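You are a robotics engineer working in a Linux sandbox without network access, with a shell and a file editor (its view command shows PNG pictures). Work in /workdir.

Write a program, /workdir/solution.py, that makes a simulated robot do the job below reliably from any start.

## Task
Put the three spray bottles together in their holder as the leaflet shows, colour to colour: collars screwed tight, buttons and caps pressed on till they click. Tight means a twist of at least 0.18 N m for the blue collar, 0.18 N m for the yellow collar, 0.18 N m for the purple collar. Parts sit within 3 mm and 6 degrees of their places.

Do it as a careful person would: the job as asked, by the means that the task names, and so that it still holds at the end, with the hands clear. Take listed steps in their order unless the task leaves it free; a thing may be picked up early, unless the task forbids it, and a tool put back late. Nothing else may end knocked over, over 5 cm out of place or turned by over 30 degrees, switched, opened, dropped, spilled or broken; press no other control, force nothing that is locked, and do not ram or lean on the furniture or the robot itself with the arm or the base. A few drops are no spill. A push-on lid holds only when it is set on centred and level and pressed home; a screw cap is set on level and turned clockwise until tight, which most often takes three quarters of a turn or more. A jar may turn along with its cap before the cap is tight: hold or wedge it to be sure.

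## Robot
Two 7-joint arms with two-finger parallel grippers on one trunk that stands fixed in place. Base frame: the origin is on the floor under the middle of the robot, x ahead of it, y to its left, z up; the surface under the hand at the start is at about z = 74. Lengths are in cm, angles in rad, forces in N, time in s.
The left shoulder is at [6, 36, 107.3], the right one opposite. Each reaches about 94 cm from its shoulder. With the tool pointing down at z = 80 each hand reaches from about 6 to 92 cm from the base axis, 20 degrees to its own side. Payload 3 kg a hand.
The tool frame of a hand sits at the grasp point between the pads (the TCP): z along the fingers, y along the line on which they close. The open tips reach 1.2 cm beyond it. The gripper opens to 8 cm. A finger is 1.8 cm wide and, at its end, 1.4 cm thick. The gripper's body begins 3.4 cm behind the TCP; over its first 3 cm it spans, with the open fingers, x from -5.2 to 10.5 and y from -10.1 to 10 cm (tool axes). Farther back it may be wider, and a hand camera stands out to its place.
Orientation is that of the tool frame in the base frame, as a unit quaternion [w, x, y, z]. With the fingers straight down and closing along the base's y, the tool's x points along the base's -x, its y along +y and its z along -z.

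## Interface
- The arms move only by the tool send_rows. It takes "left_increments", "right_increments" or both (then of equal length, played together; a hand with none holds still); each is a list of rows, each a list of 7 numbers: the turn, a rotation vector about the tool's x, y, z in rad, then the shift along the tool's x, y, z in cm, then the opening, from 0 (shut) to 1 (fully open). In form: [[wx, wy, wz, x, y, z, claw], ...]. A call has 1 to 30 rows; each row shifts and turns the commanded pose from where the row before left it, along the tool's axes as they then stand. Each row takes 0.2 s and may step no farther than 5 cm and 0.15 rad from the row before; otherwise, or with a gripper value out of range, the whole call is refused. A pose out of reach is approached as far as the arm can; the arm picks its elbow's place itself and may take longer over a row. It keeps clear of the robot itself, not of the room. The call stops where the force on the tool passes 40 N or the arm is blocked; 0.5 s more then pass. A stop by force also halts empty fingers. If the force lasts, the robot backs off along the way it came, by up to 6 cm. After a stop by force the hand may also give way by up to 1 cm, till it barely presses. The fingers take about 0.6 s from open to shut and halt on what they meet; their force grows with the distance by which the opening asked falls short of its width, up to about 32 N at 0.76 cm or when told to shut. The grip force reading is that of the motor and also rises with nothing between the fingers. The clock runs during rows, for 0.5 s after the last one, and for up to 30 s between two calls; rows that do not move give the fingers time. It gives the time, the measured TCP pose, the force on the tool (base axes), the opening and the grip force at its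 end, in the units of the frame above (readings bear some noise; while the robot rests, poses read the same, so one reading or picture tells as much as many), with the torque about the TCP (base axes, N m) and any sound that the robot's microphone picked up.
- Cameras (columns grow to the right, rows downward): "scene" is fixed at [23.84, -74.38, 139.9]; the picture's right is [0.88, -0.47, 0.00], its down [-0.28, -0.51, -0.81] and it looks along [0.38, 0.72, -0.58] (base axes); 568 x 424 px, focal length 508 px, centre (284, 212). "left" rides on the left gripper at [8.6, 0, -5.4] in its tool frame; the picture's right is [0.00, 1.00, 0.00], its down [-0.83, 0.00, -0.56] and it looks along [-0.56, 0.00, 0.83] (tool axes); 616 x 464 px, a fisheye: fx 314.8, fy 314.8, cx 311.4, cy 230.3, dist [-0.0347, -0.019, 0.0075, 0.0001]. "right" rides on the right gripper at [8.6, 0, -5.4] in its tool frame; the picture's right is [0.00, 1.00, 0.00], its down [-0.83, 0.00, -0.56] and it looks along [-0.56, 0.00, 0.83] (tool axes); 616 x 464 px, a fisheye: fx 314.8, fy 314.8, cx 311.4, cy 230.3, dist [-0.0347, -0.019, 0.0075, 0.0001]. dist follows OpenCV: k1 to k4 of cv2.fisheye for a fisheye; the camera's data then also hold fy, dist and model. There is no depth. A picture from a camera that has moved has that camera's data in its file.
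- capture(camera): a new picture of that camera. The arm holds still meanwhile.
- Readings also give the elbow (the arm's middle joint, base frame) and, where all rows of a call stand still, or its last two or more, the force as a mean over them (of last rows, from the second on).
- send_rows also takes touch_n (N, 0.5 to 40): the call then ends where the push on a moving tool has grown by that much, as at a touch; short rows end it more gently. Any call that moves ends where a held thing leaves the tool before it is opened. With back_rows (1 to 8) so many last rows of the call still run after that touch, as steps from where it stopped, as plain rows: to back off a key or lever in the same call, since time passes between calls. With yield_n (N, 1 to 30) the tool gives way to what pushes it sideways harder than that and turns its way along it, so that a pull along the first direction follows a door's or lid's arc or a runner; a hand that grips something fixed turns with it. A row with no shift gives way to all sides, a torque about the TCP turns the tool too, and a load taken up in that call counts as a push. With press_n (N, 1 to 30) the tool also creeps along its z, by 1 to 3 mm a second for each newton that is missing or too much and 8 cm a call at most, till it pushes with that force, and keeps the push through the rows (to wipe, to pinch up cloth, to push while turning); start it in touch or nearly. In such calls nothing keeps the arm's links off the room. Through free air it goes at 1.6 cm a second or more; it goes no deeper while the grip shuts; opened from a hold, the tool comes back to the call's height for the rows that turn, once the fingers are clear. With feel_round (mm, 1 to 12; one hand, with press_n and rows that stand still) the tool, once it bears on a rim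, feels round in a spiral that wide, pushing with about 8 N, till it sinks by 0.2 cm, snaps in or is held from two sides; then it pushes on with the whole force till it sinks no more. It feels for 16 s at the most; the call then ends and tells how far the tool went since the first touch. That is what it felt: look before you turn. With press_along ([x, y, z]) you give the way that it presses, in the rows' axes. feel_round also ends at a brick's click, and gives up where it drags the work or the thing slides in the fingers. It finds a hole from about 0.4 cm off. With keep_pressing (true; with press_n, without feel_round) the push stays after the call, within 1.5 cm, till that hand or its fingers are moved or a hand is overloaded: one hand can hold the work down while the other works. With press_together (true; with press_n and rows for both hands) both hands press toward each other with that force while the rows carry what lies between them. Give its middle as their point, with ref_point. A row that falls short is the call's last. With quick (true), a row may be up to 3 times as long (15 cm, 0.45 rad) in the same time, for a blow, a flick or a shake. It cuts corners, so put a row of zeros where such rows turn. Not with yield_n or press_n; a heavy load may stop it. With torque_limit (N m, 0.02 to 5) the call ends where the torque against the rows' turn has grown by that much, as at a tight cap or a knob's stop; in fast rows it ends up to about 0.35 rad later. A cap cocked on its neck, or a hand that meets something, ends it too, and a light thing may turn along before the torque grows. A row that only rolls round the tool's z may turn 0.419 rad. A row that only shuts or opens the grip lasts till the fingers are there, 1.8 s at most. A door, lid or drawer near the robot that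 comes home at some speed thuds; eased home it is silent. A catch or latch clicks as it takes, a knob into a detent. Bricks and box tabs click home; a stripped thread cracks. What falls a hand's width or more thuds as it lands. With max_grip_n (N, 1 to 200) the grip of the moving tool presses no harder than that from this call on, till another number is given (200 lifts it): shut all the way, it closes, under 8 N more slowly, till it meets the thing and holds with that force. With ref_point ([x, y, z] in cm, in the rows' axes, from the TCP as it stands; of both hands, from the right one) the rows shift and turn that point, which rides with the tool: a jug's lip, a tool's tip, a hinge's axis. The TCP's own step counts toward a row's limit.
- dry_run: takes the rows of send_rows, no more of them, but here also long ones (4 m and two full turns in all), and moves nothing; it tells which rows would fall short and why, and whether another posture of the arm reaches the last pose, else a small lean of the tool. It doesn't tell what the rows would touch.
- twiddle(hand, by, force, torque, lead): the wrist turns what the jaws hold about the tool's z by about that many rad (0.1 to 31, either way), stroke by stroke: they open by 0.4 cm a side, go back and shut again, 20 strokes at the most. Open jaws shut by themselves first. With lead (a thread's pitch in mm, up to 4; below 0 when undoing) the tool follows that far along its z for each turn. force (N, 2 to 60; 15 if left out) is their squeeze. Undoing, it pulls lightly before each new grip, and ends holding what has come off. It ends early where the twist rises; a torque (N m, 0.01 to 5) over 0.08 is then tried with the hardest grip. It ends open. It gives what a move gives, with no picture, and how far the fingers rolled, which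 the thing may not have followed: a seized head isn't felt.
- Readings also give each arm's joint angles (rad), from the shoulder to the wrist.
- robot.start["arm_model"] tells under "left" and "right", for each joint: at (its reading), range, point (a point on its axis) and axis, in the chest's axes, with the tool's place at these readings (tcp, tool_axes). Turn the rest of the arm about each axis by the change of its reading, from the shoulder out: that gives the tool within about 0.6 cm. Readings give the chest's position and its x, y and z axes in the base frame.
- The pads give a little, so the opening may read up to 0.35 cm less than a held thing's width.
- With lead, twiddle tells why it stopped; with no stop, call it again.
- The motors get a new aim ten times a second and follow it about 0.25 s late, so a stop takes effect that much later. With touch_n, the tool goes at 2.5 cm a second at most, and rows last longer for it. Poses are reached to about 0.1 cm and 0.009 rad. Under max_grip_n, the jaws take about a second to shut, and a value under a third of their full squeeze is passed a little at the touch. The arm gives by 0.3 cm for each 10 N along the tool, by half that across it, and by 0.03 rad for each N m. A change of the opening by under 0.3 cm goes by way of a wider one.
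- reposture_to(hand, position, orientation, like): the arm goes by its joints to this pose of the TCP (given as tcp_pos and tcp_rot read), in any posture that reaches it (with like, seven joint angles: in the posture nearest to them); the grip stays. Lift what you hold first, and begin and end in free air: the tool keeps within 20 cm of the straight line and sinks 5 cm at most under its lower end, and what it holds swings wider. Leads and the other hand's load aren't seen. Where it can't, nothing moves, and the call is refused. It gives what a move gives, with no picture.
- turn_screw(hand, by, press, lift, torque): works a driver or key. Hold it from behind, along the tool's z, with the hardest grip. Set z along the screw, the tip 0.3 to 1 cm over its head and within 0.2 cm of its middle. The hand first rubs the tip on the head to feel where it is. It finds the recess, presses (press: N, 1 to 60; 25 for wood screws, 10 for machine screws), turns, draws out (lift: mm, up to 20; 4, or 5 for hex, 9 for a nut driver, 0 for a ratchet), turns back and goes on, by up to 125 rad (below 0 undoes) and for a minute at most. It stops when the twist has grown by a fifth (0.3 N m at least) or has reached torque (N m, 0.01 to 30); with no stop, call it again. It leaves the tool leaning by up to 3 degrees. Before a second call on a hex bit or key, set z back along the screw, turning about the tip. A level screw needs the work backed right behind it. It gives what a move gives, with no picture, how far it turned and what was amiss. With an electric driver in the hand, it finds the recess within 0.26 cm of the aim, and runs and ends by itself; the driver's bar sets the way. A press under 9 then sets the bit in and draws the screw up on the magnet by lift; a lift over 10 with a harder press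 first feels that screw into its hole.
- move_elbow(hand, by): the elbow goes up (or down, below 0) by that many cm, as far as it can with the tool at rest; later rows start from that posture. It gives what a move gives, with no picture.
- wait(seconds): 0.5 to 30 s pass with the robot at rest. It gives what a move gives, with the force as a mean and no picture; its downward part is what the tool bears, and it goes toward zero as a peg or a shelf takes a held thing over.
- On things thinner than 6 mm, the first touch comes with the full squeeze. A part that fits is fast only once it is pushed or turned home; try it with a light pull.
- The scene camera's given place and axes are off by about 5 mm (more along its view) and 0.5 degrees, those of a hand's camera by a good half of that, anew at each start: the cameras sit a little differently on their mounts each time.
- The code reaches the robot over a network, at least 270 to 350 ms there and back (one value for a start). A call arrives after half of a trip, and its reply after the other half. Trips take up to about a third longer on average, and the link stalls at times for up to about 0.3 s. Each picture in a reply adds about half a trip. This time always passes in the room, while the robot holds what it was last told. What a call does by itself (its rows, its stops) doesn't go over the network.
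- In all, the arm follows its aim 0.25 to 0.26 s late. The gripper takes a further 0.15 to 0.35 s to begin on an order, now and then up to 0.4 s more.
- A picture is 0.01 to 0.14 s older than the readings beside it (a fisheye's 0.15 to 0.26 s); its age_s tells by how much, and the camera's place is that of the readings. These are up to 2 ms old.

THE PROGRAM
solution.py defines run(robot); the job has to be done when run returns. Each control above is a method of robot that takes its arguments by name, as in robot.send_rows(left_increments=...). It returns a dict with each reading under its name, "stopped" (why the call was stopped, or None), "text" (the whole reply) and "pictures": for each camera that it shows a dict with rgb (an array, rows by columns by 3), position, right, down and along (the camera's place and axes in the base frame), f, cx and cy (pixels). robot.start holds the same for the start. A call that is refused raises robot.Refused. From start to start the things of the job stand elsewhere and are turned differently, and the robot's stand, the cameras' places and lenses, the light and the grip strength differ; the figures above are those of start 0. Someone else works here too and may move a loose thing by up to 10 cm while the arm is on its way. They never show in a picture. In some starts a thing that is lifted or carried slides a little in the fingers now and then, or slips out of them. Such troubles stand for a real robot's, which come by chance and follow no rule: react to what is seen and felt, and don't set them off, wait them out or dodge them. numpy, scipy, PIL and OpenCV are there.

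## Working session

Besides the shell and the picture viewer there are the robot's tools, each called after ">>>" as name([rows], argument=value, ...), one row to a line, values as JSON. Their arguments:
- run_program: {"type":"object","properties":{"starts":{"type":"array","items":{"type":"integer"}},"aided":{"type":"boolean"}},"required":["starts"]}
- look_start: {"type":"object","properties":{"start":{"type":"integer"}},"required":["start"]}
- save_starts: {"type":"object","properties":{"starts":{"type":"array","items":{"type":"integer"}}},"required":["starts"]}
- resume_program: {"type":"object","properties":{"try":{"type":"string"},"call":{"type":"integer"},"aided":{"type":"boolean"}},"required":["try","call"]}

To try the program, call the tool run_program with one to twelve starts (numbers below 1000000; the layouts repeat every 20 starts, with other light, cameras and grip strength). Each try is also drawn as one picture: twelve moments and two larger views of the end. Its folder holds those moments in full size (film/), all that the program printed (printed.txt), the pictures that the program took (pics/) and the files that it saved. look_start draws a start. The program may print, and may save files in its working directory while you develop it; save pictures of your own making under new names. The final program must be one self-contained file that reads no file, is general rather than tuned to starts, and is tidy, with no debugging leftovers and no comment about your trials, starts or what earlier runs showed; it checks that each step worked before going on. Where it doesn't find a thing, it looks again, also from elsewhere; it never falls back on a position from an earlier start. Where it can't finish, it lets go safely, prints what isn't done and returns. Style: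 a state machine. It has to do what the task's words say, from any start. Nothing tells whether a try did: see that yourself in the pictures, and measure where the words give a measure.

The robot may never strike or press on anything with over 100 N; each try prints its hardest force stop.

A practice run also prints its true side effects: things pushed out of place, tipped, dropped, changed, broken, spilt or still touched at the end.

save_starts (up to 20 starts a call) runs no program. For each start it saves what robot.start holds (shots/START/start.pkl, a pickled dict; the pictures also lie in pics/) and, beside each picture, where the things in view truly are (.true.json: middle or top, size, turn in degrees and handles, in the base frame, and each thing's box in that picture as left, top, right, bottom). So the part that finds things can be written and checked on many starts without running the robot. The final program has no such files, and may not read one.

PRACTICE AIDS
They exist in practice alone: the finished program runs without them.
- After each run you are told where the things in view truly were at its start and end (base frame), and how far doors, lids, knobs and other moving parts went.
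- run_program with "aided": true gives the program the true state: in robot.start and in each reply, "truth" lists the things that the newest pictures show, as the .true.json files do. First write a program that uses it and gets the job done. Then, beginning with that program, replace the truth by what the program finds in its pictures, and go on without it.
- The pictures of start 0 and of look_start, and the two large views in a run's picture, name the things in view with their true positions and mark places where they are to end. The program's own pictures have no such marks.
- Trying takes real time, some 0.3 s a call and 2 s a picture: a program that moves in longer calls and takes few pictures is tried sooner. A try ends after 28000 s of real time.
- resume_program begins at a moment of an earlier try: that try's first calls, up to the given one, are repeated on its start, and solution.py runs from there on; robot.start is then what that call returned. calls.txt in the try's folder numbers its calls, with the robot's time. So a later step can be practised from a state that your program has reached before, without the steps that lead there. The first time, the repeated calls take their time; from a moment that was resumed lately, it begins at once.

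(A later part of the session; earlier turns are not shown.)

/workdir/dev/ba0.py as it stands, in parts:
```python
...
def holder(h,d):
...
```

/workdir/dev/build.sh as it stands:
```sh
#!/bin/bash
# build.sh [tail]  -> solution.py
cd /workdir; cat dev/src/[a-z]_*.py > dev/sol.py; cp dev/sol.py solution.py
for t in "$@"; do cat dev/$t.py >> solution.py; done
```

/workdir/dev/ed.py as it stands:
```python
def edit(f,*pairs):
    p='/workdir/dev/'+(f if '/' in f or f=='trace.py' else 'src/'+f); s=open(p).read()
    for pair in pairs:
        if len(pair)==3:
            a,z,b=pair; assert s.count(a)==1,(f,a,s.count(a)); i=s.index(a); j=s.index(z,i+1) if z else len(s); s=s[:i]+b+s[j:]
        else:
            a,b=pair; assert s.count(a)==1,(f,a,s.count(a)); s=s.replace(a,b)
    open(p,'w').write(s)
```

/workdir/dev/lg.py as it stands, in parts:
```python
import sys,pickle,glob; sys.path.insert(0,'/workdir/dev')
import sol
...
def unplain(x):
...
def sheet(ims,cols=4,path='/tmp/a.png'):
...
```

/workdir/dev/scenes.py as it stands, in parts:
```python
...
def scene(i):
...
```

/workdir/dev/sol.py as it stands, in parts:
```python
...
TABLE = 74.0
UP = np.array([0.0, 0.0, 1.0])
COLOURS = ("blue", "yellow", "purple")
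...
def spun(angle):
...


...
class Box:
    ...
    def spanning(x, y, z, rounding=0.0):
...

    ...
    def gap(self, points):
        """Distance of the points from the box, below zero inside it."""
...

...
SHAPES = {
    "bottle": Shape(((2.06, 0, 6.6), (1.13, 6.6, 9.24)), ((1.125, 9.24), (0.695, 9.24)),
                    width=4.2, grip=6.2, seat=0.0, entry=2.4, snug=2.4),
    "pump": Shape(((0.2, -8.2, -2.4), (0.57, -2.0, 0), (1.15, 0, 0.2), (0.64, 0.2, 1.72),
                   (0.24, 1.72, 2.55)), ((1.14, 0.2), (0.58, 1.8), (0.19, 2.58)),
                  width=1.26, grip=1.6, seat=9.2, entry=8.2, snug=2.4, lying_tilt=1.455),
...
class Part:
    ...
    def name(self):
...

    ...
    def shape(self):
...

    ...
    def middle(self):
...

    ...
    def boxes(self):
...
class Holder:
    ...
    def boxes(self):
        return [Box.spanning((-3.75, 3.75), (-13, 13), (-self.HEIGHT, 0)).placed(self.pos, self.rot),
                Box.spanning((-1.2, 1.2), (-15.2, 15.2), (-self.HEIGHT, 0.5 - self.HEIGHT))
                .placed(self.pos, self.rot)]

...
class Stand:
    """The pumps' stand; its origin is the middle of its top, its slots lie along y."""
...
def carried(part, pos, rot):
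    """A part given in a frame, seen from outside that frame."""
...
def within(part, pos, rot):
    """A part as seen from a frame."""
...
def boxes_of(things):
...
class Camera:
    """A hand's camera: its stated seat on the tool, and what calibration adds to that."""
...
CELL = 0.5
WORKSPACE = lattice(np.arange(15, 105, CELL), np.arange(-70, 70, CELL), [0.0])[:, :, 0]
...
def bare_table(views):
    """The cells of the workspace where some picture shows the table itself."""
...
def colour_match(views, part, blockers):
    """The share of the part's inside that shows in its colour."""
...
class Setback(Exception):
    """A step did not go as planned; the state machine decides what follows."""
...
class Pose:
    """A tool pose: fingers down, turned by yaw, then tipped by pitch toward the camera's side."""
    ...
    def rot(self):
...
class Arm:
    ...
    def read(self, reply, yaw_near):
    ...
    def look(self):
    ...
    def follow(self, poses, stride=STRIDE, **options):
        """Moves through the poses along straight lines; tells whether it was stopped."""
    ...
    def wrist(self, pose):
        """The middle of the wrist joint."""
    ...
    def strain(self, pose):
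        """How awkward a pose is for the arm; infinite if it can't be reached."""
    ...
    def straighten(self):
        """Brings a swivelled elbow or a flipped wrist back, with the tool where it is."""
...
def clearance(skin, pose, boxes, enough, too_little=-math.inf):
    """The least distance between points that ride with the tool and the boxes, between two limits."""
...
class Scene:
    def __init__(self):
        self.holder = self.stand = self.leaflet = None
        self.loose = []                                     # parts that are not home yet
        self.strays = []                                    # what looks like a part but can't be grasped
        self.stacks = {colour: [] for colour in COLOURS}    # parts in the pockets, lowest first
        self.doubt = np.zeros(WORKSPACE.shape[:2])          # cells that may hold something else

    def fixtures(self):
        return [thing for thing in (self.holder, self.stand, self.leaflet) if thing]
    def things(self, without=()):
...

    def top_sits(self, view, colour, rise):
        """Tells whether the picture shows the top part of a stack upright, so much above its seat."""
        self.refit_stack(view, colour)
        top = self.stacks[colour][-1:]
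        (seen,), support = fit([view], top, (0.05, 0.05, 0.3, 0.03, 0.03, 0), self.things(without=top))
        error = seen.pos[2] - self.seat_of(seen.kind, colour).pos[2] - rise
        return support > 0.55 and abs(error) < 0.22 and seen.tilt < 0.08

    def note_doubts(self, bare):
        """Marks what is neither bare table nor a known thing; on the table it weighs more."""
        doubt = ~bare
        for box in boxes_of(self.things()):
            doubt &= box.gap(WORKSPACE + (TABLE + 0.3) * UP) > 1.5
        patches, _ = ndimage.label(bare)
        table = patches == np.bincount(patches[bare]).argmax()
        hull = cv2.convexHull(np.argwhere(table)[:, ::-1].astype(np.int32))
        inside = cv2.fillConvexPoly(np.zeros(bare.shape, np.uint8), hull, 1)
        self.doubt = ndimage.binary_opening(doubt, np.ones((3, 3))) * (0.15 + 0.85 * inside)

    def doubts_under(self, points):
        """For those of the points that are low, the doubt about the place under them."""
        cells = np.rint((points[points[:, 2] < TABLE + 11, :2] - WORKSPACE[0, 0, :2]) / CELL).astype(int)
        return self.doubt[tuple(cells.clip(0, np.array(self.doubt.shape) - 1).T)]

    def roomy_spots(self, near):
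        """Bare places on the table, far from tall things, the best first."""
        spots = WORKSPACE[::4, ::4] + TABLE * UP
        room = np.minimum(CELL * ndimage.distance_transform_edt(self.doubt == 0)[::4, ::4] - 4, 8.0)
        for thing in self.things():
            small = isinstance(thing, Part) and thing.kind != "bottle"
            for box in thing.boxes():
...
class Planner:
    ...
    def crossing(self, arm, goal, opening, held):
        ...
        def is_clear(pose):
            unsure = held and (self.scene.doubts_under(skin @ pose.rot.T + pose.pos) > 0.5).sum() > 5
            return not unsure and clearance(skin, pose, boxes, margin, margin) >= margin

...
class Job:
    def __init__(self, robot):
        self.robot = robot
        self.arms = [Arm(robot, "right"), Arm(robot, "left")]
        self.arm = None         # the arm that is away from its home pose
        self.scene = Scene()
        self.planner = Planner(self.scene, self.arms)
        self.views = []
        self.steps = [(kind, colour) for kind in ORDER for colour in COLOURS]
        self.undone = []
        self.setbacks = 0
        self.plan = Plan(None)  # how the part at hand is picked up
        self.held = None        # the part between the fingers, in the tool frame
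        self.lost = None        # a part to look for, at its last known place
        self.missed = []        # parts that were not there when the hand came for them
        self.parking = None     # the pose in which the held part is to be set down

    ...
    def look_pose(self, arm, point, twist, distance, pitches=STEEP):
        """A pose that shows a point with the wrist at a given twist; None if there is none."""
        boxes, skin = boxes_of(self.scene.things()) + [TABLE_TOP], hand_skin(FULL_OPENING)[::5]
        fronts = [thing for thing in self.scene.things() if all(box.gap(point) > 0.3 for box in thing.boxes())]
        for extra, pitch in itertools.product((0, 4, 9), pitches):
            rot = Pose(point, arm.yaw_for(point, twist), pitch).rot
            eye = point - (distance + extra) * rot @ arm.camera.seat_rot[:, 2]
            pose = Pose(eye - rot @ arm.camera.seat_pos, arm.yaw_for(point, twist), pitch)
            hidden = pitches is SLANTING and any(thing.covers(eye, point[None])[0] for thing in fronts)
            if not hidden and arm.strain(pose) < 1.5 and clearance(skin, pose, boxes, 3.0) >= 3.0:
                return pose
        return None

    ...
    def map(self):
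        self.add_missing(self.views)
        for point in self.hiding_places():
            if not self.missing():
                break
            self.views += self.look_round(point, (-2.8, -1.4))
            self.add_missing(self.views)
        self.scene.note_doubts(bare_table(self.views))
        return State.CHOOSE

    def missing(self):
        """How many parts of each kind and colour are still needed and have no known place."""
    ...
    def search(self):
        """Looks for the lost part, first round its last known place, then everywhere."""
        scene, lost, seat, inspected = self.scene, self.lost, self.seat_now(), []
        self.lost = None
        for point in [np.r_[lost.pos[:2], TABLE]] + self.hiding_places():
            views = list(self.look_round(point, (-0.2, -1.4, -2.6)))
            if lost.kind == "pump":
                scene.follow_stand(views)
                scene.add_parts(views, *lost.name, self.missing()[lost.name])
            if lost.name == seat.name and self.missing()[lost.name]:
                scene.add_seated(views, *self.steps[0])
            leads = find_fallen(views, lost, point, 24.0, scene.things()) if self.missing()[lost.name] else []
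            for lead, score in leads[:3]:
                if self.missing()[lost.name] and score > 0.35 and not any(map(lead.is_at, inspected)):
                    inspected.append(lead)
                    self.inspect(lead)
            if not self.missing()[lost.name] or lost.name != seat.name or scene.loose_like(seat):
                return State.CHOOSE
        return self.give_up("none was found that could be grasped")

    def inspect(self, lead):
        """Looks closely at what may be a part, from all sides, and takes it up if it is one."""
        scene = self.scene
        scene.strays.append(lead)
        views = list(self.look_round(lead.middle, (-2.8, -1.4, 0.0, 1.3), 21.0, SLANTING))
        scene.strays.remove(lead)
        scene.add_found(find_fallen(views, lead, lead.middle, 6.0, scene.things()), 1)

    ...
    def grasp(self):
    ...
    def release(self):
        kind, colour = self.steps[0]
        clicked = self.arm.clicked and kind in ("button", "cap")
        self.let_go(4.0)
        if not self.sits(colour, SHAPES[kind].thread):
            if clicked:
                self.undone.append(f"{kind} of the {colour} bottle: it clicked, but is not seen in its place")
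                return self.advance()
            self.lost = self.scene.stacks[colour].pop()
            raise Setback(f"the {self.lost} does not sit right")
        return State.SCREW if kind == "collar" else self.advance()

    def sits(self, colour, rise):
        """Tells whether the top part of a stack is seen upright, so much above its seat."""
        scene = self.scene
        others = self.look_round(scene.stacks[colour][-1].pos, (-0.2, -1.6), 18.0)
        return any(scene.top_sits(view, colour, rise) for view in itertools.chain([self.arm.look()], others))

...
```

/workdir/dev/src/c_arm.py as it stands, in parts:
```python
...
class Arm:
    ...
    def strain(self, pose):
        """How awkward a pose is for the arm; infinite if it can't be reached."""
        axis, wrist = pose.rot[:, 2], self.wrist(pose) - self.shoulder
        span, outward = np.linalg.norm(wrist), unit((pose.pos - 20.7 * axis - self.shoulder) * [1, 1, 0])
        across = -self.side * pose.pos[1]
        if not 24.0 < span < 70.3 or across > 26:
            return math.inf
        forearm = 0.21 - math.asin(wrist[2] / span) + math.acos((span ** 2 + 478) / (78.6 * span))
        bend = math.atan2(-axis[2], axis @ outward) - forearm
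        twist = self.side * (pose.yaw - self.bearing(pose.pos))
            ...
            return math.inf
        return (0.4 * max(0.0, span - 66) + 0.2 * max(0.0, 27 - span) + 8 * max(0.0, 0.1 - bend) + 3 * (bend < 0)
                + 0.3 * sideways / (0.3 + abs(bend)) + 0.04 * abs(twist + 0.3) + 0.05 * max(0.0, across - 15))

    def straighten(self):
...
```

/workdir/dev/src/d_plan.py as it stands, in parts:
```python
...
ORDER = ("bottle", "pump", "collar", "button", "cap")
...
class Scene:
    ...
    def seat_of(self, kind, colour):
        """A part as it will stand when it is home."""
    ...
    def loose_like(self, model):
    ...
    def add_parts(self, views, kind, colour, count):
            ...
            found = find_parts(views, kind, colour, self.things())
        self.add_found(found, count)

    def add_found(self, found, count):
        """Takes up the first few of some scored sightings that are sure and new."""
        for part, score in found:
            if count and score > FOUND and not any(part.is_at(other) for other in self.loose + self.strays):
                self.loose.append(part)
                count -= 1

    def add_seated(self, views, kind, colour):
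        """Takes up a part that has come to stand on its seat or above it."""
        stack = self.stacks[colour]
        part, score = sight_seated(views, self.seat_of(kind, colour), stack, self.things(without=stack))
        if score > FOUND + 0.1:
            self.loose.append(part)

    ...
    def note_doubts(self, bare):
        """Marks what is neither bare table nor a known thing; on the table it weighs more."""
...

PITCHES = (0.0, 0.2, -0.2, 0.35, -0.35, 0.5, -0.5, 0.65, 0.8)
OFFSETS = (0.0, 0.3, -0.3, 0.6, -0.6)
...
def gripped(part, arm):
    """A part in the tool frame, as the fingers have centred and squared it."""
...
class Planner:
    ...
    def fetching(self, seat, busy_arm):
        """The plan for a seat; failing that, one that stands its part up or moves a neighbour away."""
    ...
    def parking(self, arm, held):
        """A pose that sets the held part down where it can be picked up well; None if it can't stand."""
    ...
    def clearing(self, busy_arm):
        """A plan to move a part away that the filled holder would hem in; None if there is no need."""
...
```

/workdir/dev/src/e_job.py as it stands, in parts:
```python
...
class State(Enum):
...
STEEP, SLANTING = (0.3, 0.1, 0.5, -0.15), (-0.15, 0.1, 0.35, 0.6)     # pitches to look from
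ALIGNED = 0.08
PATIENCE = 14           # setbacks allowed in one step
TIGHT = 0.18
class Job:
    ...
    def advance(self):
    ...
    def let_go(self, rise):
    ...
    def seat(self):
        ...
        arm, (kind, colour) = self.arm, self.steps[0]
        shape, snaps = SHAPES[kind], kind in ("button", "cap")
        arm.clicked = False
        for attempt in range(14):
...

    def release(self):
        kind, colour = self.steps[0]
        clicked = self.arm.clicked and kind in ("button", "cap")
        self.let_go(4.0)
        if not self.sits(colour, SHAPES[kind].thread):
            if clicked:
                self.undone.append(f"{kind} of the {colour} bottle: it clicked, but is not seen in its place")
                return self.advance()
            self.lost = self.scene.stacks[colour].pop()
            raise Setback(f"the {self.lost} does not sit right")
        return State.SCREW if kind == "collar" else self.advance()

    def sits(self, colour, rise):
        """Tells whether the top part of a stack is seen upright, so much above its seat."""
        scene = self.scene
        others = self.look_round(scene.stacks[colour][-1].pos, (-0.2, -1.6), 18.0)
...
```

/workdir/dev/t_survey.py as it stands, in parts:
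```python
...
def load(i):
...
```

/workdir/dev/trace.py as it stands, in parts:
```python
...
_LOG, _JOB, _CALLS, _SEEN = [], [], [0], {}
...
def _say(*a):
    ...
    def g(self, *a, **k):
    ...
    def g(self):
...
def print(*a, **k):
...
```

```bash
cd /workdir; cat > dev/synth.py <<'E'
"""Plans whole jobs on real and made-up layouts, without the robot."""
import sys,time; sys.path.insert(0,'/workdir/dev')
from lg import *
LAY=pickle.load(open('/tmp/layouts.pkl','rb'))
class A(Arm):
    def __init__(s,name,cam):
        s.name=name; s.side=1 if name=='left' else -1; s.shoulder=np.array([6.0,36.0*s.side,107.3]); s.camera=Camera.__new__(Camera); s.camera.__dict__.update(cam)
def make(n):
    _,plain,bare,cams=LAY[n%20]; sc=Scene(); sc.__dict__.update({k:x for k,x in unplain(pickle.loads(pickle.dumps(plain))).items() if x is not None})
    if hasattr(sc,'centre_stand'): sc.centre_stand()
    sc.note_doubts(bare)
    if n>=20:
        rng=np.random.default_rng(n); parts=[p for p in sc.loose if p.kind!='pump']; sc.loose=[p for p in sc.loose if p.kind=='pump']; H=sc.holder.pos
        edge=ndimage.distance_transform_edt(sc.doubt==0)*CELL
        for p in parts:
            while True:
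                p.pos=np.r_[H[0]+np.clip(rng.normal(-2,12),-30,30),H[1]+rng.uniform(-40,45),74]; r=p.shape.radius*(1.3 if p.kind=='bottle' else 1)
                c=np.rint((p.pos[:2]-WORKSPACE[0,0,:2])/CELL).astype(int)
                if not(H[0]-19<p.pos[0]<H[0]+27) or edge[tuple(c)]<5: continue
                if min(b.gap(p.pos+.3*UP) for b in sc.holder.boxes())-r>0.3 and sc.stand.boxes()[1].gap(p.pos+.5*UP)-r>2.4 and sc.leaflet.boxes()[1].gap(p.pos)-r>3.5 and all(np.linalg.norm(p.pos-o.pos)-r-o.shape.radius>2.3 for o in sc.loose): break
            p.rot=spun(rng.uniform(-3,3)); sc.loose.append(p)
    return sc,Planner(sc,[A(k,cams[k]) for k in('right','left')])
def show(pl): return f'{pl.part} {pl.part.pos[:2].round()} {pl.cost:.1f}'+(f' {pl.arm.name[0]} {pl.grasp.pitch}' if pl.arm else '')
def play(n):
    sc,P=make(n); out=[]; arm=None; steps=[(k,c) for k in ORDER for c in COLOURS]; parks=0; t0=time.time(); ok=True
    while steps:
        k,c=steps[0]; seat=sc.seat_of(k,c)
        pl=(k=='bottle' and parks<4 and P.clearing(arm)) or P.fetching(seat,arm)
        if not pl.arm or parks>8:
            p=sc.loose_like(seat)[0]; ok=False
            out.append(f'STUCK {p} {p.pos[:2].round(1)} H{sc.holder.boxes()[0].gap(p.pos+UP):.1f} S{sc.stand.boxes()[0].gap(p.pos+UP):.1f} L{sc.leaflet.boxes()[1].gap(p.pos):.1f} parks {parks}'); sc.loose.remove(p); sc.stacks[c].append(seat); steps.pop(0); parks=0; continue
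        arm=pl.arm; arm.pose=pl.grasp; arm.rot=pl.grasp.rot; sc.loose.remove(pl.part)
        if not pl.homeward:
            held=gripped(pl.part,arm); g=P.parking(arm,held) or pl.grasp; q=carried(held,g.pos,g.rot); sc.loose.append(q); out.append(f'park {show(pl)}'); parks+=1; continue
        if pl.cost>6: out.append(show(pl))
        sc.stacks[c].append(seat); steps.pop(0); parks=0
    return f'{n} {"ok" if ok else "FAIL"} {time.time()-t0:.0f}s '+'; '.join(out)
if __name__=='__main__':
    from multiprocessing import Pool
    ns=[int(a) for a in sys.argv[1:]] if len(sys.argv)!=3 else range(int(sys.argv[1]),int(sys.argv[2]))
    with Pool(2) as p:
        for r in p.imap(play,ns): print(r,flush=True)
E
cp /tmp/layouts.pkl dev/layouts.pkl; sed -i "s#/tmp/layouts.pkl#/workdir/dev/layouts.pkl#" dev/synth.py
python3 - <<'E'
import sys; sys.path.insert(0,'/workdir/dev')
from ed import edit
edit('d_plan.py',("""        self.add_found(found, count)

    def add_found""","""        self.add_found(found, count)
        if kind == "pump" and self.stand:
            self.centre_stand()

    def centre_stand(self):
        \"\"\"Corrects the stand's rough place by the pumps in its slots.\"\"\"
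        pumps = [within(part, self.stand.pos, self.stand.rot).pos for part in self.loose if part.kind == "pump"]
        pumps = np.array([pos for pos in pumps if abs(pos[2]) < 0.3 and abs(pos[0]) < 1.5]).reshape(-1, 3)
        slots = np.array([min(Stand.SLOTS, key=lambda slot: abs(slot - y)) for y in pumps[:, 1]])
        if len(set(slots)) > 1:
            slant, across = np.polyfit(slots, pumps[:, 0], 1)
            shift = self.stand.rot @ [across, np.mean(pumps[:, 1] - slots), 0]
            self.stand.pos, self.stand.rot = self.stand.pos + shift, spun(-slant) @ self.stand.rot

    def add_found"""))
E
dev/build.sh trace; export OMP_NUM_THREADS=1 OPENBLAS_NUM_THREADS=1; timeout 560 python3 dev/synth.py 0 100 > /tmp/synth1.txt; cut -c1-230 /tmp/synth1.txt | awk 'NF>3' | head -70; wc -l /tmp/synth1.txt
```

```text
1 ok 2s blue cap [ 30. -31.] 7.1 r 0.5
7 ok 5s park button [ 38. -19.] 2.6 l 0.0
10 ok 4s park blue cap [43. -2.] 2.7 r 0.0
11 ok 7s park button [54. -5.] 7.1 l 0.0
12 ok 5s park blue collar [54. -4.] 1.9 l 0.0
16 ok 10s park button [39. -5.] 6.5 r 0.0
17 ok 10s park yellow collar [53. -2.] 1.1 r 0.0
19 ok 16s park button [50. -9.] 11.2 l 0.35
24 ok 6s park button [49. -1.] 6.2 r 0.0
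25 ok 3s purple cap [ 39. -35.] 8.2 r 0.0
26 ok 4s park purple cap [ 54. -30.] 2.4 r 0.5
31 FAIL 11s park yellow cap [ 57. -11.] 1.0 r -0.2; STUCK button [ 36.9 -38.6] H24.9 S4.6 L39.6 parks 0
33 ok 7s park button [59. -1.] 3.2 l 0.0; park purple cap [ 61. -22.] 2.6 l 0.5
36 ok 4s purple collar [ 40. -35.] 7.4 r 0.0
43 ok 10s blue collar [ 40. -28.] 10.3 r 0.0
44 ok 4s park button [ 51. -28.] 4.7 r 0.0
47 ok 3s yellow bottle [ 32. -35.] 6.1 r 0.35
50 ok 9s button [ 50. -27.] 7.3 r -0.2
52 ok 9s park button [44. -6.] 6.6 r 0.0; park button [ 44. -15.] 5.5 r 0.0
61 FAIL 7s STUCK button [ 37.2 -45.1] H25.2 S4.6 L30.9 parks 0
63 FAIL 5s park blue collar [ 41. -45.] 0.9 r 0.0; STUCK yellow bottle [ 40.7 -35. ] H10.0 S6.4 L29.1 parks 1
68 ok 7s park blue collar [ 55. -16.] 4.0 l 0.0
81 ok 8s button [ 36. -29.] 7.2 r 0.35
82 ok 5s park yellow collar [ 50. -19.] 4.3 l 0.35; park purple cap [26. 32.] 2.1 l 0.65
83 ok 7s park purple cap [ 41. -31.] 5.7 r 0.0
86 ok 6s park yellow collar [ 59. -27.] 1.2 r 0.0
91 FAIL 4s STUCK blue cap [ 37.7 -34.2] H20.5 S5.6 L37.6 parks 0
93 ok 5s park button [ 48. -13.] 3.9 l 0.2
96 ok 6s park blue cap [ 39. -12.] 1.7 l -0.2
98 ok 14s park button [59. 12.] 5.3 r 0.0; button [ 46. -26.] 8.7 r -0.2
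100 /tmp/synth1.txt
```

```bash
cd /workdir; cat > dev/near.py <<'E'


def run(robot):
    arm = Arm(robot, "right")
    arm.follow([Pose(np.array([46.0, -20.0, 104.0]), 0.0, 0.0)])
    for y, z in ((-20.0, 104.0), (-20.0, 92.0), (-20.0, 86.0)):
        arm.follow([Pose(np.array([42.0, y, z]), 0.0, 0.0)])
        for x in (36, 33, 31, 29, 27, 25, 23):
            goal = Pose(np.array([x, y, z]), 0.0, 0.0)
            stopped = arm.follow([goal], stride=1.5)
            span = np.linalg.norm(arm.wrist(goal) - arm.shoulder)
            print(f"z {z} x {x} r {np.linalg.norm((goal.pos - arm.shoulder)[:2]):.1f} span {span:.1f} err {np.round(arm.pose.pos - goal.pos, 2)} rot {np.linalg.norm(Rotation.from_matrix(arm.rot.T @ goal.rot).as_rotvec()):.3f} q {np.round(arm.joints, 2)} {arm.reply['stopped']}")
            if stopped: break
        arm.follow([Pose(np.array([42.0, y, 104.0]), 0.0, 0.0)]); arm.straighten()
E
dev/build.sh near
```

```text
(no output)
```

>>> run_program(starts=[15], aided=true)

```text
start 15: the program ran to its end; ended at 47 s after 30 calls; force stops 0; side effects: none; picture: runs/026_start15/film.png
truly, at the start (base frame, cm): blue bottle middle [47.5, 18.2, 78.6], turned -134.0 degrees; spray pump middle [64.4, -40.3, 80.9], turned -84.0 degrees; yellow bottle middle [72.6, -7.8, 78.6], turned 78.0 degrees; spray pump middle [65.0, -45.7, 80.9], turned -84.0 degrees; purple bottle middle [53.4, 7.0, 78.6], turned -163.0 degrees; spray pump middle [65.6, -51.2, 80.9], turned -84.0 degrees; blue collar middle [48.2, -5.9, 75.1], turned -104.0 degrees; spray button middle [53.0, 0.0, 74.7], turned 94.0 degrees; blue cap middle [54.7, -54.3, 75.8], turned -36.0 degrees; yellow collar middle [73.0, 5.4, 75.1], turned 61.0 degrees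; spray button middle [49.7, -16.1, 74.7], turned 102.0 degrees; yellow cap middle [48.8, -33.7, 75.8], turned 83.0 degrees; purple collar middle [61.5, 20.3, 75.1], turned 12.0 degrees; spray button middle [74.4, -21.1, 74.7], turned 65.0 degrees; purple cap middle [50.3, -28.1, 75.8], turned -93.0 degrees; pump stand middle [65.0, -45.7, 78.8], turned -84.0 degrees
truly, at the end (base frame, cm): blue bottle middle [47.5, 18.2, 78.6], turned -134.0 degrees; spray pump middle [64.4, -40.3, 80.9], turned -84.0 degrees; yellow bottle middle [72.6, -7.8, 78.6], turned 78.0 degrees; spray pump middle [65.0, -45.7, 80.9], turned -84.0 degrees; purple bottle middle [53.4, 7.0, 78.6], turned -163.0 degrees; spray pump middle [65.6, -51.2, 80.9], turned -84.0 degrees; blue collar middle [48.2, -5.9, 75.1], turned -104.0 degrees; spray button middle [53.0, 0.0, 74.7], turned 94.0 degrees; blue cap middle [54.7, -54.3, 75.8], turned -36.0 degrees; yellow collar middle [73.0, 5.4, 75.1], turned 61.0 degrees; spray button middle [49.7, -16.1, 74.7], turned 102.0 degrees; yellow cap middle [48.8, -33.7, 75.8], turned 83.0 degrees; purple collar middle [61.5, 20.3, 75.1], turned 12.0 degrees; spray button middle [74.4, -21.1, 74.7], turned 65.0 degrees; purple cap middle [50.3, -28.1, 75.8], turned -93.0 degrees; blue sock peg middle [66.4, 49.1, 78.8], turned -90.0 degrees
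z 104.0 x 36 r 34.0 span 30.6 err [ 0.02 -0.19  0.11] rot 0.002 q [ 0.26 -0.65  0.22  2.74  0.15  1.03  0.36] None
z 104.0 x 33 r 31.4 span 28.5 err [ 0.08  0.02 -0.05] rot 0.004 q [ 0.3  -0.74  0.23  2.81  0.18  1.07  0.38] None
z 104.0 x 31 r 29.7 span 27.2 err [-0.11 -0.09 -0.1 ] rot 0.004 q [ 0.33 -0.83  0.24  2.86  0.2   1.11  0.4 ] None
z 104.0 x 29 r 28.0 span 25.9 err [0.13 0.16 0.13] rot 0.008 q [ 0.35 -0.89  0.26  2.88  0.21  1.15  0.43] None
z 104.0 x 27 r 26.4 span 24.7 err [-0.09  0.01 -0.02] rot 0.008 q [ 0.39 -0.99  0.26  2.93  0.23  1.18  0.45] None
z 104.0 x 25 r 24.8 span 23.7 err [ 0.05 -0.04 -0.05] rot 0.004 q [ 0.42 -1.06  0.27  2.96  0.26  1.24  0.47] None
z 104.0 x 23 r 23.3 span 22.7 err [-0.15  0.12  0.03] rot 0.008 q [ 0.46 -1.14  0.29  2.98  0.28  1.3   0.51] None
z 92.0 x 36 r 34.0 span 25.8 err [ 0.23  0.27 -0.31] rot 0.012 q [ 0.27 -0.35  0.26  2.89  0.17  0.58  0.38] None
z 92.0 x 33 r 31.4 span 23.2 err [-0.15 -0.17  0.06] rot 0.002 q [ 0.32 -0.47  0.27  2.98  0.21  0.63  0.39] None
z 92.0 x 31 r 29.7 span 21.6 err [ 0.1   0.12 -0.02] rot 0.000 q [ 0.35 -0.52  0.28  3.02  0.24  0.64  0.41] None
z 92.0 x 29 r 28.0 span 20.0 err [-0.07  0.07 -0.17] rot 0.002 q [-0.02 -0.75  0.84  3.03  0.76  0.83  0.1 ] None
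z 92.0 x 27 r 26.4 span 18.4 err [-0.01 -0.21  0.05] rot 0.003 q [-0.2  -1.16  1.15  3.03  1.11  1.2  -0.1 ] None
z 92.0 x 25 r 24.8 span 16.9 err [0.04 0.17 0.12] rot 0.002 q [-0.29 -1.72  1.34  3.04  1.36  1.75 -0.18] None
z 92.0 x 23 r 23.3 span 15.5 err [2.02 0.17 0.11] rot 0.002 q [-0.29 -1.72  1.34  3.03  1.35  1.75 -0.18] None
z 86.0 x 36 r 34.0 span 25.2 err [0.11 0.09 0.15] rot 0.011 q [ 0.42 -0.14  0.08  2.92  0.    0.36  0.5 ] None
z 86.0 x 33 r 31.4 span 22.6 err [ 0.01  0.02 -0.01] rot 0.011 q [ 0.46 -0.2   0.09  3.    0.06  0.35  0.48] None
z 86.0 x 31 r 29.7 span 20.9 err [-0.12 -0.1  -0.06] rot 0.006 q [ 0.13 -0.28  0.58  3.04  0.43  0.38  0.29] None
z 86.0 x 29 r 28.0 span 19.2 err [ 0.06 -0.06  0.1 ] rot 0.007 q [-0.19 -0.49  1.09  3.03  0.93  0.56  0.  ] None
z 86.0 x 27 r 26.4 span 17.6 err [0.02 0.05 0.07] rot 0.007 q [-0.3  -0.95  1.4   3.03  1.33  0.97 -0.17] None
z 86.0 x 25 r 24.8 span 16.1 err [1.6  0.07 0.14] rot 0.007 q [-0.31 -1.17  1.48  3.03  1.44  1.18 -0.2 ] None
z 86.0 x 23 r 23.3 span 14.6 err [3.42 0.13 0.09] rot 0.006 q [-0.31 -1.32  1.52  3.03  1.5   1.32 -0.2 ] None
```

```bash
cd /workdir; python3 - <<'E'
import sys; sys.path.insert(0,'/workdir/dev')
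from ed import edit
edit('c_arm.py',("if not 24.0 < span < 70.3 or across > 26:","if not 19.5 < span < 70.3 or across > 26:"),
("""        return (0.4 * max(0.0, span - 66) + 0.2 * max(0.0, 27 - span) + 8 * max(0.0, 0.1 - bend) + 3 * (bend < 0)
                + 0.3 * sideways / (0.3 + abs(bend)) + 0.04 * abs(twist + 0.3) + 0.05 * max(0.0, across - 15))
""","""        reaching = 0.4 * max(0.0, span - 66) + 0.05 * max(0.0, across - 15)
        folding = 0.2 * max(0.0, 27 - span) + max(0.0, 24 - span) + 8 * max(0.0, 0.1 - bend) + 3 * (bend < 0)
        return reaching + folding + 0.3 * sideways / (0.3 + abs(bend)) + 0.04 * abs(twist + 0.3)
"""))
E
dev/build.sh trace; export OMP_NUM_THREADS=1 OPENBLAS_NUM_THREADS=1; timeout 575 python3 dev/synth.py 20 240 > /tmp/synth2.txt; cut -c1-230 /tmp/synth2.txt | grep -E "FAIL|[0-9][0-9]\.[0-9] [rl]" | head -70; wc -l /tmp/synth2.txt
```

```text
31 FAIL 11s park yellow cap [ 57. -11.] 1.0 r -0.2; STUCK button [ 36.9 -38.6] H24.9 S4.6 L39.6 parks 0
43 ok 10s blue collar [ 40. -28.] 10.3 r 0.0
61 ok 6s button [ 37. -45.] 14.0 r -0.2
104 ok 13s button [ 51. -27.] 20.0 r -0.5
105 ok 10s park button [46.  2.] 11.0 l 0.0
139 FAIL 21s STUCK button [ 47.2 -17.7] H2.7 S4.6 L20.8 parks 0
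161 ok 5s park button [ 42. -27.] 11.8 r 0.65; purple cap [ 32. -31.] 7.0 r 0.2
201 ok 9s button [ 38. -47.] 12.5 r -0.5
217 FAIL 24s park blue cap [53. -9.] 1.6 l -0.35; STUCK button [ 61.5 -16.1] H1.1 S8.3 L21.8 parks 1
226 ok 8s button [ 47. -40.] 10.5 r -0.2
220 /tmp/synth2.txt
```

```bash
cd /workdir; cat > /tmp/t9.py <<'E'
import sys; sys.path.insert(0,'dev')
from synth import *
ims=[]
for n in range(20):
    sc,P=make(n); bare=LAY[n][2]
    im=np.zeros(bare.shape+(3,),np.uint8); im[bare]=(90,140,90); im[sc.doubt>0]=(70,70,160); im[sc.doubt>0.5]=(255,60,60)
    for b in boxes_of(sc.things()): im[b.gap(WORKSPACE+(TABLE+.3)*UP)<0]=(255,255,255)
    im=im[::-1,::-1].copy(); cv2.putText(im,str(n),(3,12),0,.45,(255,255,0)); ims.append(np.pad(im,((2,2),(2,2),(0,0))))
sheet(ims,4)
E
python3 /tmp/t9.py
```

```text
(no output)
```

View /tmp/a.png

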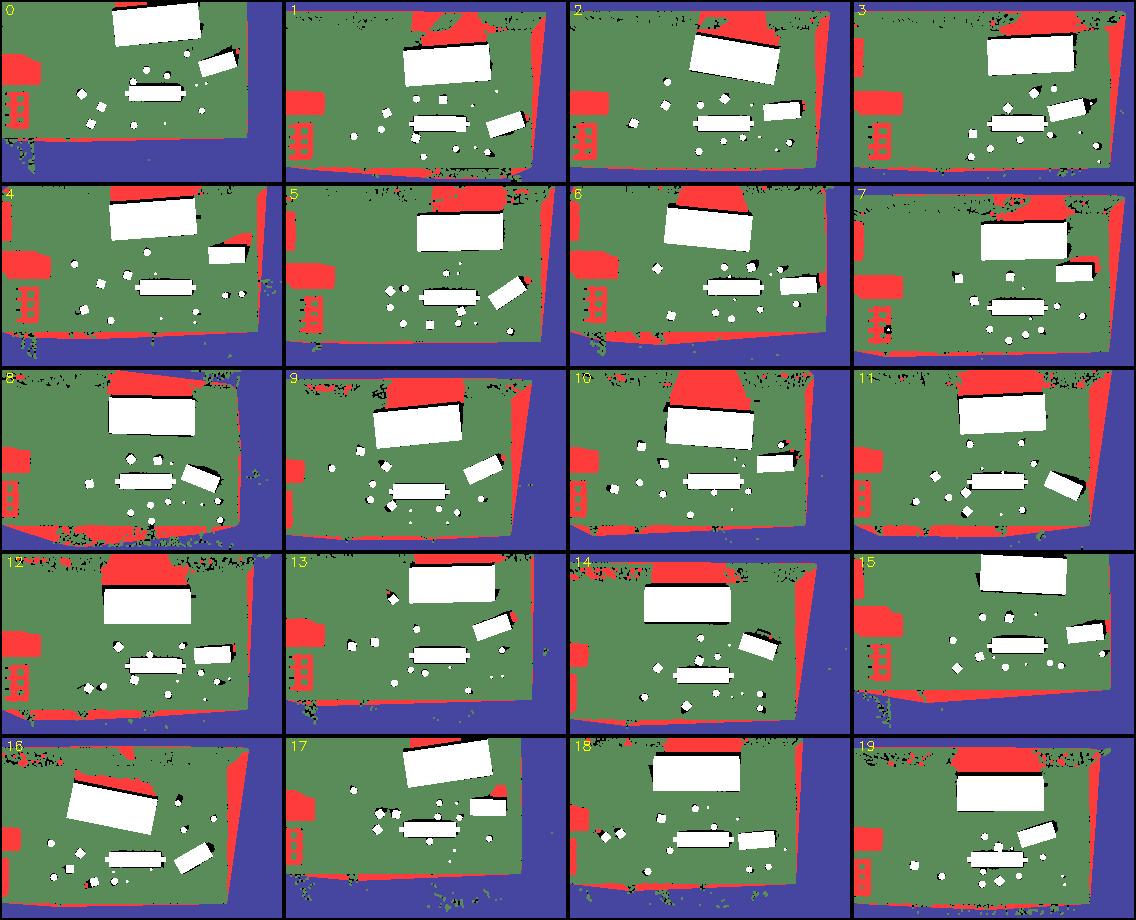

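```bash
cd /workdir; python3 - <<'E'
import sys; sys.path.insert(0,'/workdir/dev')
from ed import edit
edit('a_geometry.py',("Box.spanning((-1.2, 1.2), (-15.2, 15.2), (-self.HEIGHT, 0.5 - self.HEIGHT))","Box.spanning((-1.2, 1.2), (-15.2, 15.2), (-self.HEIGHT, 1.0 - self.HEIGHT))"))
edit('d_plan.py',
("""        self.doubt = np.zeros(WORKSPACE.shape[:2])          # cells that may hold something else
""","""        self.doubt = np.zeros(WORKSPACE.shape[:2])          # cells that may hold something else
        self.front = 0.0                                    # x of the table's edge
"""),
("""    def top_sits(self, view, colour, rise):""","""    def top_sits(self, view, colour, rise, slack):"""),
("abs(error) < 0.22 and","abs(error) < slack and"),
("""(0.15 + 0.85 * inside)

    def doubts_under(self, points):
        \"\"\"For those of the points that are low, the doubt about the place under them.\"\"\"
        cells = np.rint((points[points[:, 2] < TABLE + 11, :2] - WORKSPACE[0, 0, :2]) / CELL).astype(int)
        return self.doubt[tuple(cells.clip(0, np.array(self.doubt.shape) - 1).T)]
""","""(0.15 + 0.85 * inside)
        self.front = np.percentile(WORKSPACE[table][:, 0], 4)

    def doubts_under(self, points, height=11.0):
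        \"\"\"For those of the points that are low, the doubt about the place under them.\"\"\"
        cells = np.rint((points[points[:, 2] < TABLE + height, :2] - WORKSPACE[0, 0, :2]) / CELL).astype(int)
        return self.doubt[tuple(cells.clip(0, np.array(self.doubt.shape) - 1).T)]

    def ventures(self, skin, pose):
        \"\"\"Tells whether the hand is low over ground beside or behind the job, where furniture may stand.\"\"\"
        points = skin @ pose.rot.T + pose.pos
        return np.count_nonzero(self.doubts_under(points[points[:, 0] > self.front], 22.0)) > 5
"""),
("""            unsure = held and (self.scene.doubts_under(skin @ pose.rot.T + pose.pos) > 0.5).sum() > 5
            return not unsure""","""            if held:
                unsure = (self.scene.doubts_under(skin @ pose.rot.T + pose.pos) > 0.5).sum() > 5
            else:
                unsure = self.scene.ventures(skin, pose)
            return not unsure"""))
edit('e_job.py',
("""            if not hidden and arm.strain(pose) < 1.5 and clearance(skin, pose, boxes, 3.0) >= 3.0:
                return pose
""","""            if hidden or arm.strain(pose) > 1.5 or self.scene.ventures(skin, pose):
                continue
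            if clearance(skin, pose, boxes, 3.0) >= 3.0:
                return pose
"""),
("""        self.parking = None     # the pose""","""        self.unseen = set()     # names of parts that the first pictures did not show
        self.parking = None     # the pose"""),
("""        self.scene.note_doubts(bare_table(self.views))
""","""        self.scene.note_doubts(bare_table(self.views))
        self.unseen = set(self.missing())
"""),
("""            for lead, score in leads[:3]:
                if self.missing()[lost.name] and score > 0.35 and not any(map(lead.is_at, inspected)):
""","""            for lead in [lead for lead, score in leads if score > 0.35 and not self.is_foreign(lead)][:3]:
                if self.missing()[lost.name] and not any(map(lead.is_at, inspected)):
"""),
("""    def inspect(self, lead):""","""    def is_foreign(self, lead):
        \"\"\"Tells whether what looks like a part is some other thing, which has been there all along.\"\"\"
        return (lead.name not in self.unseen and self.scene.doubts_under(lead.middle[None]).any()
                and colour_match(self.views, lead, []) > 0.4)

    def inspect(self, lead):"""),
("""        if not self.sits(colour, SHAPES[kind].thread):""","""        if not self.sits(colour, SHAPES[kind].thread, 0.4 if clicked else 0.22):"""),
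("""    def sits(self, colour, rise):""","""    def sits(self, colour, rise, slack=0.22):"""),
("""        return any(scene.top_sits(view, colour, rise) for view in itertools.chain([self.arm.look()], others))""",
"""        views = itertools.chain([self.arm.look()], others)
        return any(scene.top_sits(view, colour, rise, slack) for view in views)"""))
E
dev/build.sh trace; cat > /tmp/t10.py <<'E'
import sys; sys.path.insert(0,'dev')
from synth import *
import sol
sol.PITCHES=tuple(np.round(sorted(np.arange(-0.5,0.85,0.08),key=abs),2)); sol.FINGER_ROOM=float(sys.argv[1])
for n in (19,31,139,217): print(play(n),flush=True)
E
export OMP_NUM_THREADS=1 OPENBLAS_NUM_THREADS=1; (python3 /tmp/t10.py 1.1 > /tmp/o1 &  python3 /tmp/t10.py 0.6 > /tmp/o2; wait); cat /tmp/o1 /tmp/o2
python3 - <<'E'
import re,glob
n=m=0
for f in sorted(glob.glob('/workdir/runs/02[2-5]_*/trace.txt')):
    for blk in open(f).read().split('\nSEAT ')[1:]:
        if blk.startswith(("[('button","[('cap")) and '\nRELEASE' in blk:
            n+=1
            if 'snap' not in blk.split('\nRELEASE')[0]: m+=1; print(f,blk[:30])
print(n,m)
E
```

```text
19 ok 38s park button [50. -9.] 8.6 l 0.38
31 ok 30s park yellow cap [ 57. -11.] 0.9 r -0.18; button [ 37. -39.] 15.5 r -0.1
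139 FAIL 60s STUCK button [ 47.2 -17.7] H2.7 S4.6 L20.8 parks 0
217 FAIL 65s park blue cap [53. -9.] 1.7 l -0.42; STUCK button [ 61.5 -16.1] H1.1 S8.3 L21.8 parks 1
19 ok 38s park button [50. -9.] 8.6 l 0.38
31 ok 24s blue collar [55. -6.] 15.0 r -0.26; button [ 37. -39.] 15.5 r -0.1
139 FAIL 59s STUCK button [ 47.2 -17.7] H2.7 S4.6 L20.8 parks 0
217 FAIL 66s park blue cap [53. -9.] 1.7 l -0.42; STUCK button [ 61.5 -16.1] H1.1 S8.3 L21.8 parks 1
/workdir/runs/023_start42/trace.txt [('button', 'blue')] cpu 87
  
/workdir/runs/024_start101/trace.txt [('cap', 'blue')] cpu 125
   l
142 2
```

```bash
cd /workdir; python3 - <<'E'
import sys; sys.path.insert(0,'/workdir/dev')
from ed import edit
edit('d_plan.py',("PITCHES = (0.0, 0.2, -0.2, 0.35, -0.35, 0.5, -0.5, 0.65, 0.8)","PITCHES = (0.0, 0.1, -0.1, 0.2, -0.2, 0.3, -0.3, 0.4, -0.4, 0.5, -0.5, 0.65, 0.8)"))
edit('e_job.py',("    def release(self):","    def sits(self","""    def release(self):
        kind, colour = self.steps[0]
        shape, snaps = SHAPES[kind], kind in SNAPPING
        clicked = snaps and self.arm.clicked
        self.let_go(4.0)
        in_place = self.sits(colour, shape.thread, 0.4 if clicked else 0.22)
        if not in_place and not clicked:
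            self.lost = self.scene.stacks[colour].pop()
            raise Setback(f"the {self.lost} does not sit right")
        if snaps and not (in_place and clicked):
            doubt = "it clicked, but is not seen in its place" if clicked else "no click was heard"
            self.undone.append(f"{kind} of the {colour} bottle: {doubt}")
        return State.SCREW if shape.thread else self.advance()

"""),
("""shape, snaps = SHAPES[kind], kind in ("button", "cap")
        arm.clicked = False""","""shape, snaps = SHAPES[kind], kind in SNAPPING
        arm.clicked = False"""),
("""ALIGNED = 0.08
""","""SNAPPING = ("button", "cap")
ALIGNED = 0.08
"""))
E
cat > dev/faults.py <<'E'


# ---- makes the checks fail once, to exercise the recovery paths
_FAULTS = {('bottle', 'yellow', 'release'), ('pump', 'blue', 'release'), ('collar', 'yellow', 'release'), ('collar', 'purple', 'screw')}
_sits = Job.sits
def _sits2(self, *a):
    key = (*self.steps[0], _JOB[1])
    if key in _FAULTS:
        _FAULTS.remove(key); _say('INJECTED', key); return False
    return _sits(self, *a)
Job.sits = _sits2
E
dev/build.sh trace faults; python3 -c "import solution"
```

```text
(no output)
```

>>> run_program(starts=[139,122], aided=true)

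```text
start 139: the program ran to its end; ended at 2709 s after 1043 calls; force stops 2, the hardest at 48 N; side effects: none; picture: runs/027_start139/film.png
truly, at the start (base frame, cm): blue bottle middle [50.0, -2.5, 78.6], turned -94.0 degrees; spray pump middle [54.7, -16.5, 80.9], turned -73.0 degrees; yellow bottle middle [33.2, -3.1, 78.6], turned -138.0 degrees; spray pump middle [56.3, -21.7, 80.9], turned -73.0 degrees; purple bottle middle [41.0, 39.4, 78.6], turned 82.0 degrees; spray pump middle [57.9, -27.0, 80.9], turned -73.0 degrees; blue collar middle [55.4, 4.3, 75.1], turned -118.0 degrees; spray button middle [31.5, -35.6, 74.7], turned 166.0 degrees; blue cap middle [35.8, -12.7, 75.8], turned 158.0 degrees; yellow collar middle [35.7, 25.7, 75.1], turned 162.0 degrees; spray button middle [35.7, -34.5, 74.7], turned 54.0 degrees; yellow cap middle [37.9, 5.2, 75.8], turned 1.0 degrees; purple collar middle [31.8, 5.7, 75.1], turned -11.0 degrees; spray button middle [49.6, -9.2, 74.7], turned 49.0 degrees; purple cap middle [45.1, -24.8, 75.8], turned -140.0 degrees; pump stand middle [56.3, -21.7, 78.8], turned -73.0 degrees
truly, at the end (base frame, cm): blue bottle middle [43.8, 6.5, 79.4], turned -90.0 degrees; spray pump middle [43.7, 6.4, 81.2], turned -83.0 degrees; yellow bottle middle [43.8, -2.0, 79.4], turned -91.0 degrees; spray pump middle [43.9, -2.0, 81.2], turned -40.0 degrees; purple bottle middle [43.7, -10.5, 79.4], turned 0.0 degrees; spray pump middle [64.5, -16.0, 74.8], turned -47.0 degrees; blue collar middle [55.4, 4.3, 75.1], turned -118.0 degrees; spray button middle [31.5, -35.6, 74.7], turned 166.0 degrees; blue cap middle [35.8, -12.7, 75.8], turned 158.0 degrees; yellow collar middle [43.8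, -2.0, 83.9], turned 136.0 degrees; spray button middle [35.7, -34.5, 74.7], turned 54.0 degrees; yellow cap middle [43.8, -2.0, 86.4], turned 58.0 degrees; purple collar middle [31.8, 5.7, 75.1], turned -11.0 degrees; spray button middle [43.9, -2.0, 86.6], turned -166.0 degrees; purple cap middle [45.1, -24.8, 75.8], turned -140.0 degrees; blue sock peg middle [51.4, 59.1, 78.8], turned -90.0 degrees
release: the yellow bottle does not sit right
release: the pump does not sit right
seat: the rows must be a list of 1 to 30 entries
seat: the rows must be a list of 1 to 30 entries
seat: the rows must be a list of 1 to 30 entries
seat: the rows must be a list of 1 to 30 entries
seat: the rows must be a list of 1 to 30 entries
seat: the rows must be a list of 1 to 30 entries
seat: the rows must be a list of 1 to 30 entries
seat: the rows must be a list of 1 to 30 entries
seat: the rows must be a list of 1 to 30 entries
seat: the rows must be a list of 1 to 30 entries
seat: the rows must be a list of 1 to 30 entries
seat: the rows must be a list of 1 to 30 entries
seat: the rows must be a list of 1 to 30 entries
seat: the rows must be a list of 1 to 30 entries
there is no room to grasp the pump
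look: the arm was stopped on its way
look: the arm was stopped on its way
release: the yellow collar does not sit right
not done: pump of the blue bottle: too many setbacks; collar of the blue bottle; button of the blue bottle; cap of the blue bottle; pump of the purple bottle: none was found that could be grasped; collar of the purple bottle; button of the purple bottle; cap of the purple bottle

start 122: the program ran to its end; ended at 1319 s after 559 calls; force stops 0; side effects: none; picture: runs/027_start122/film.png
truly, at the start (base frame, cm): blue bottle middle [56.2, -7.6, 78.6], turned -38.0 degrees; spray pump middle [49.6, -30.7, 80.9], turned -85.0 degrees; yellow bottle middle [53.0, 22.0, 78.6], turned -30.0 degrees; spray pump middle [50.1, -36.2, 80.9], turned -85.0 degrees; purple bottle middle [44.2, 37.8, 78.6], turned -112.0 degrees; spray pump middle [50.5, -41.7, 80.9], turned -85.0 degrees; blue collar middle [53.1, 4.5, 75.1], turned 175.0 degrees; spray button middle [37.3, -24.8, 74.7], turned 58.0 degrees; blue cap middle [37.0, -16.6, 75.8], turned -148.0 degrees; yellow collar middle [30.0, 5.3, 75.1], turned -20.0 degrees; spray button middle [30.8, -33.6, 74.7], turned -126.0 degrees; yellow cap middle [34.4, -39.9, 75.8], turned 168.0 degrees; purple collar middle [64.6, 20.9, 75.1], turned 128.0 degrees; spray button middle [53.2, -21.2, 74.7], turned -123.0 degrees; purple cap middle [35.1, -7.0, 75.8], turned 90.0 degrees; spray leaflet middle [75.8, -12.3, 87.3], turned -99.0 degrees
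truly, at the end (base frame, cm): blue bottle middle [43.8, 1.5, 79.4], turned -1.0 degrees; yellow bottle middle [43.7, -7.0, 79.4], turned 0.0 degrees; spray pump middle [43.7, -7.1, 81.2], turned -51.0 degrees; purple bottle middle [43.9, -15.6, 79.4], turned 180.0 degrees; spray pump middle [43.8, -15.6, 81.2], turned -41.0 degrees; blue collar middle [43.8, 1.5, 83.9], turned -123.0 degrees; blue cap middle [43.8, 1.5, 86.4], turned 166.0 degrees; yellow collar middle [43.7, -7.0, 83.9], turned -34.0 degrees; spray button middle [43.8, -15.6, 86.6], turned -129.0 degrees; yellow cap middle [43.7, -7.0, 86.4], turned -152.0 degrees; purple collar middle [43.9, -15.6, 83.9], turned 138.0 degrees; spray button middle [43.7, -7.1, 86.6], turned -178.0 degrees; purple cap middle [43.9, -15.6, 86.4], turned 134.0 degrees; blue sock peg middle [51.4, 54.1, 78.8], turned -90.0 degrees; blue sock peg middle [51.4, 58.7, 78.8], turned -90.0 degrees; yellow sock peg middle [56.2, 54.1, 78.8], turned -90.0 degrees
release: the yellow bottle does not sit right
release: the pump does not sit right
release: the yellow collar does not sit right
screw: the purple collar does not screw down
grasp: the button was not between the fingers
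all three bottles are put together
```

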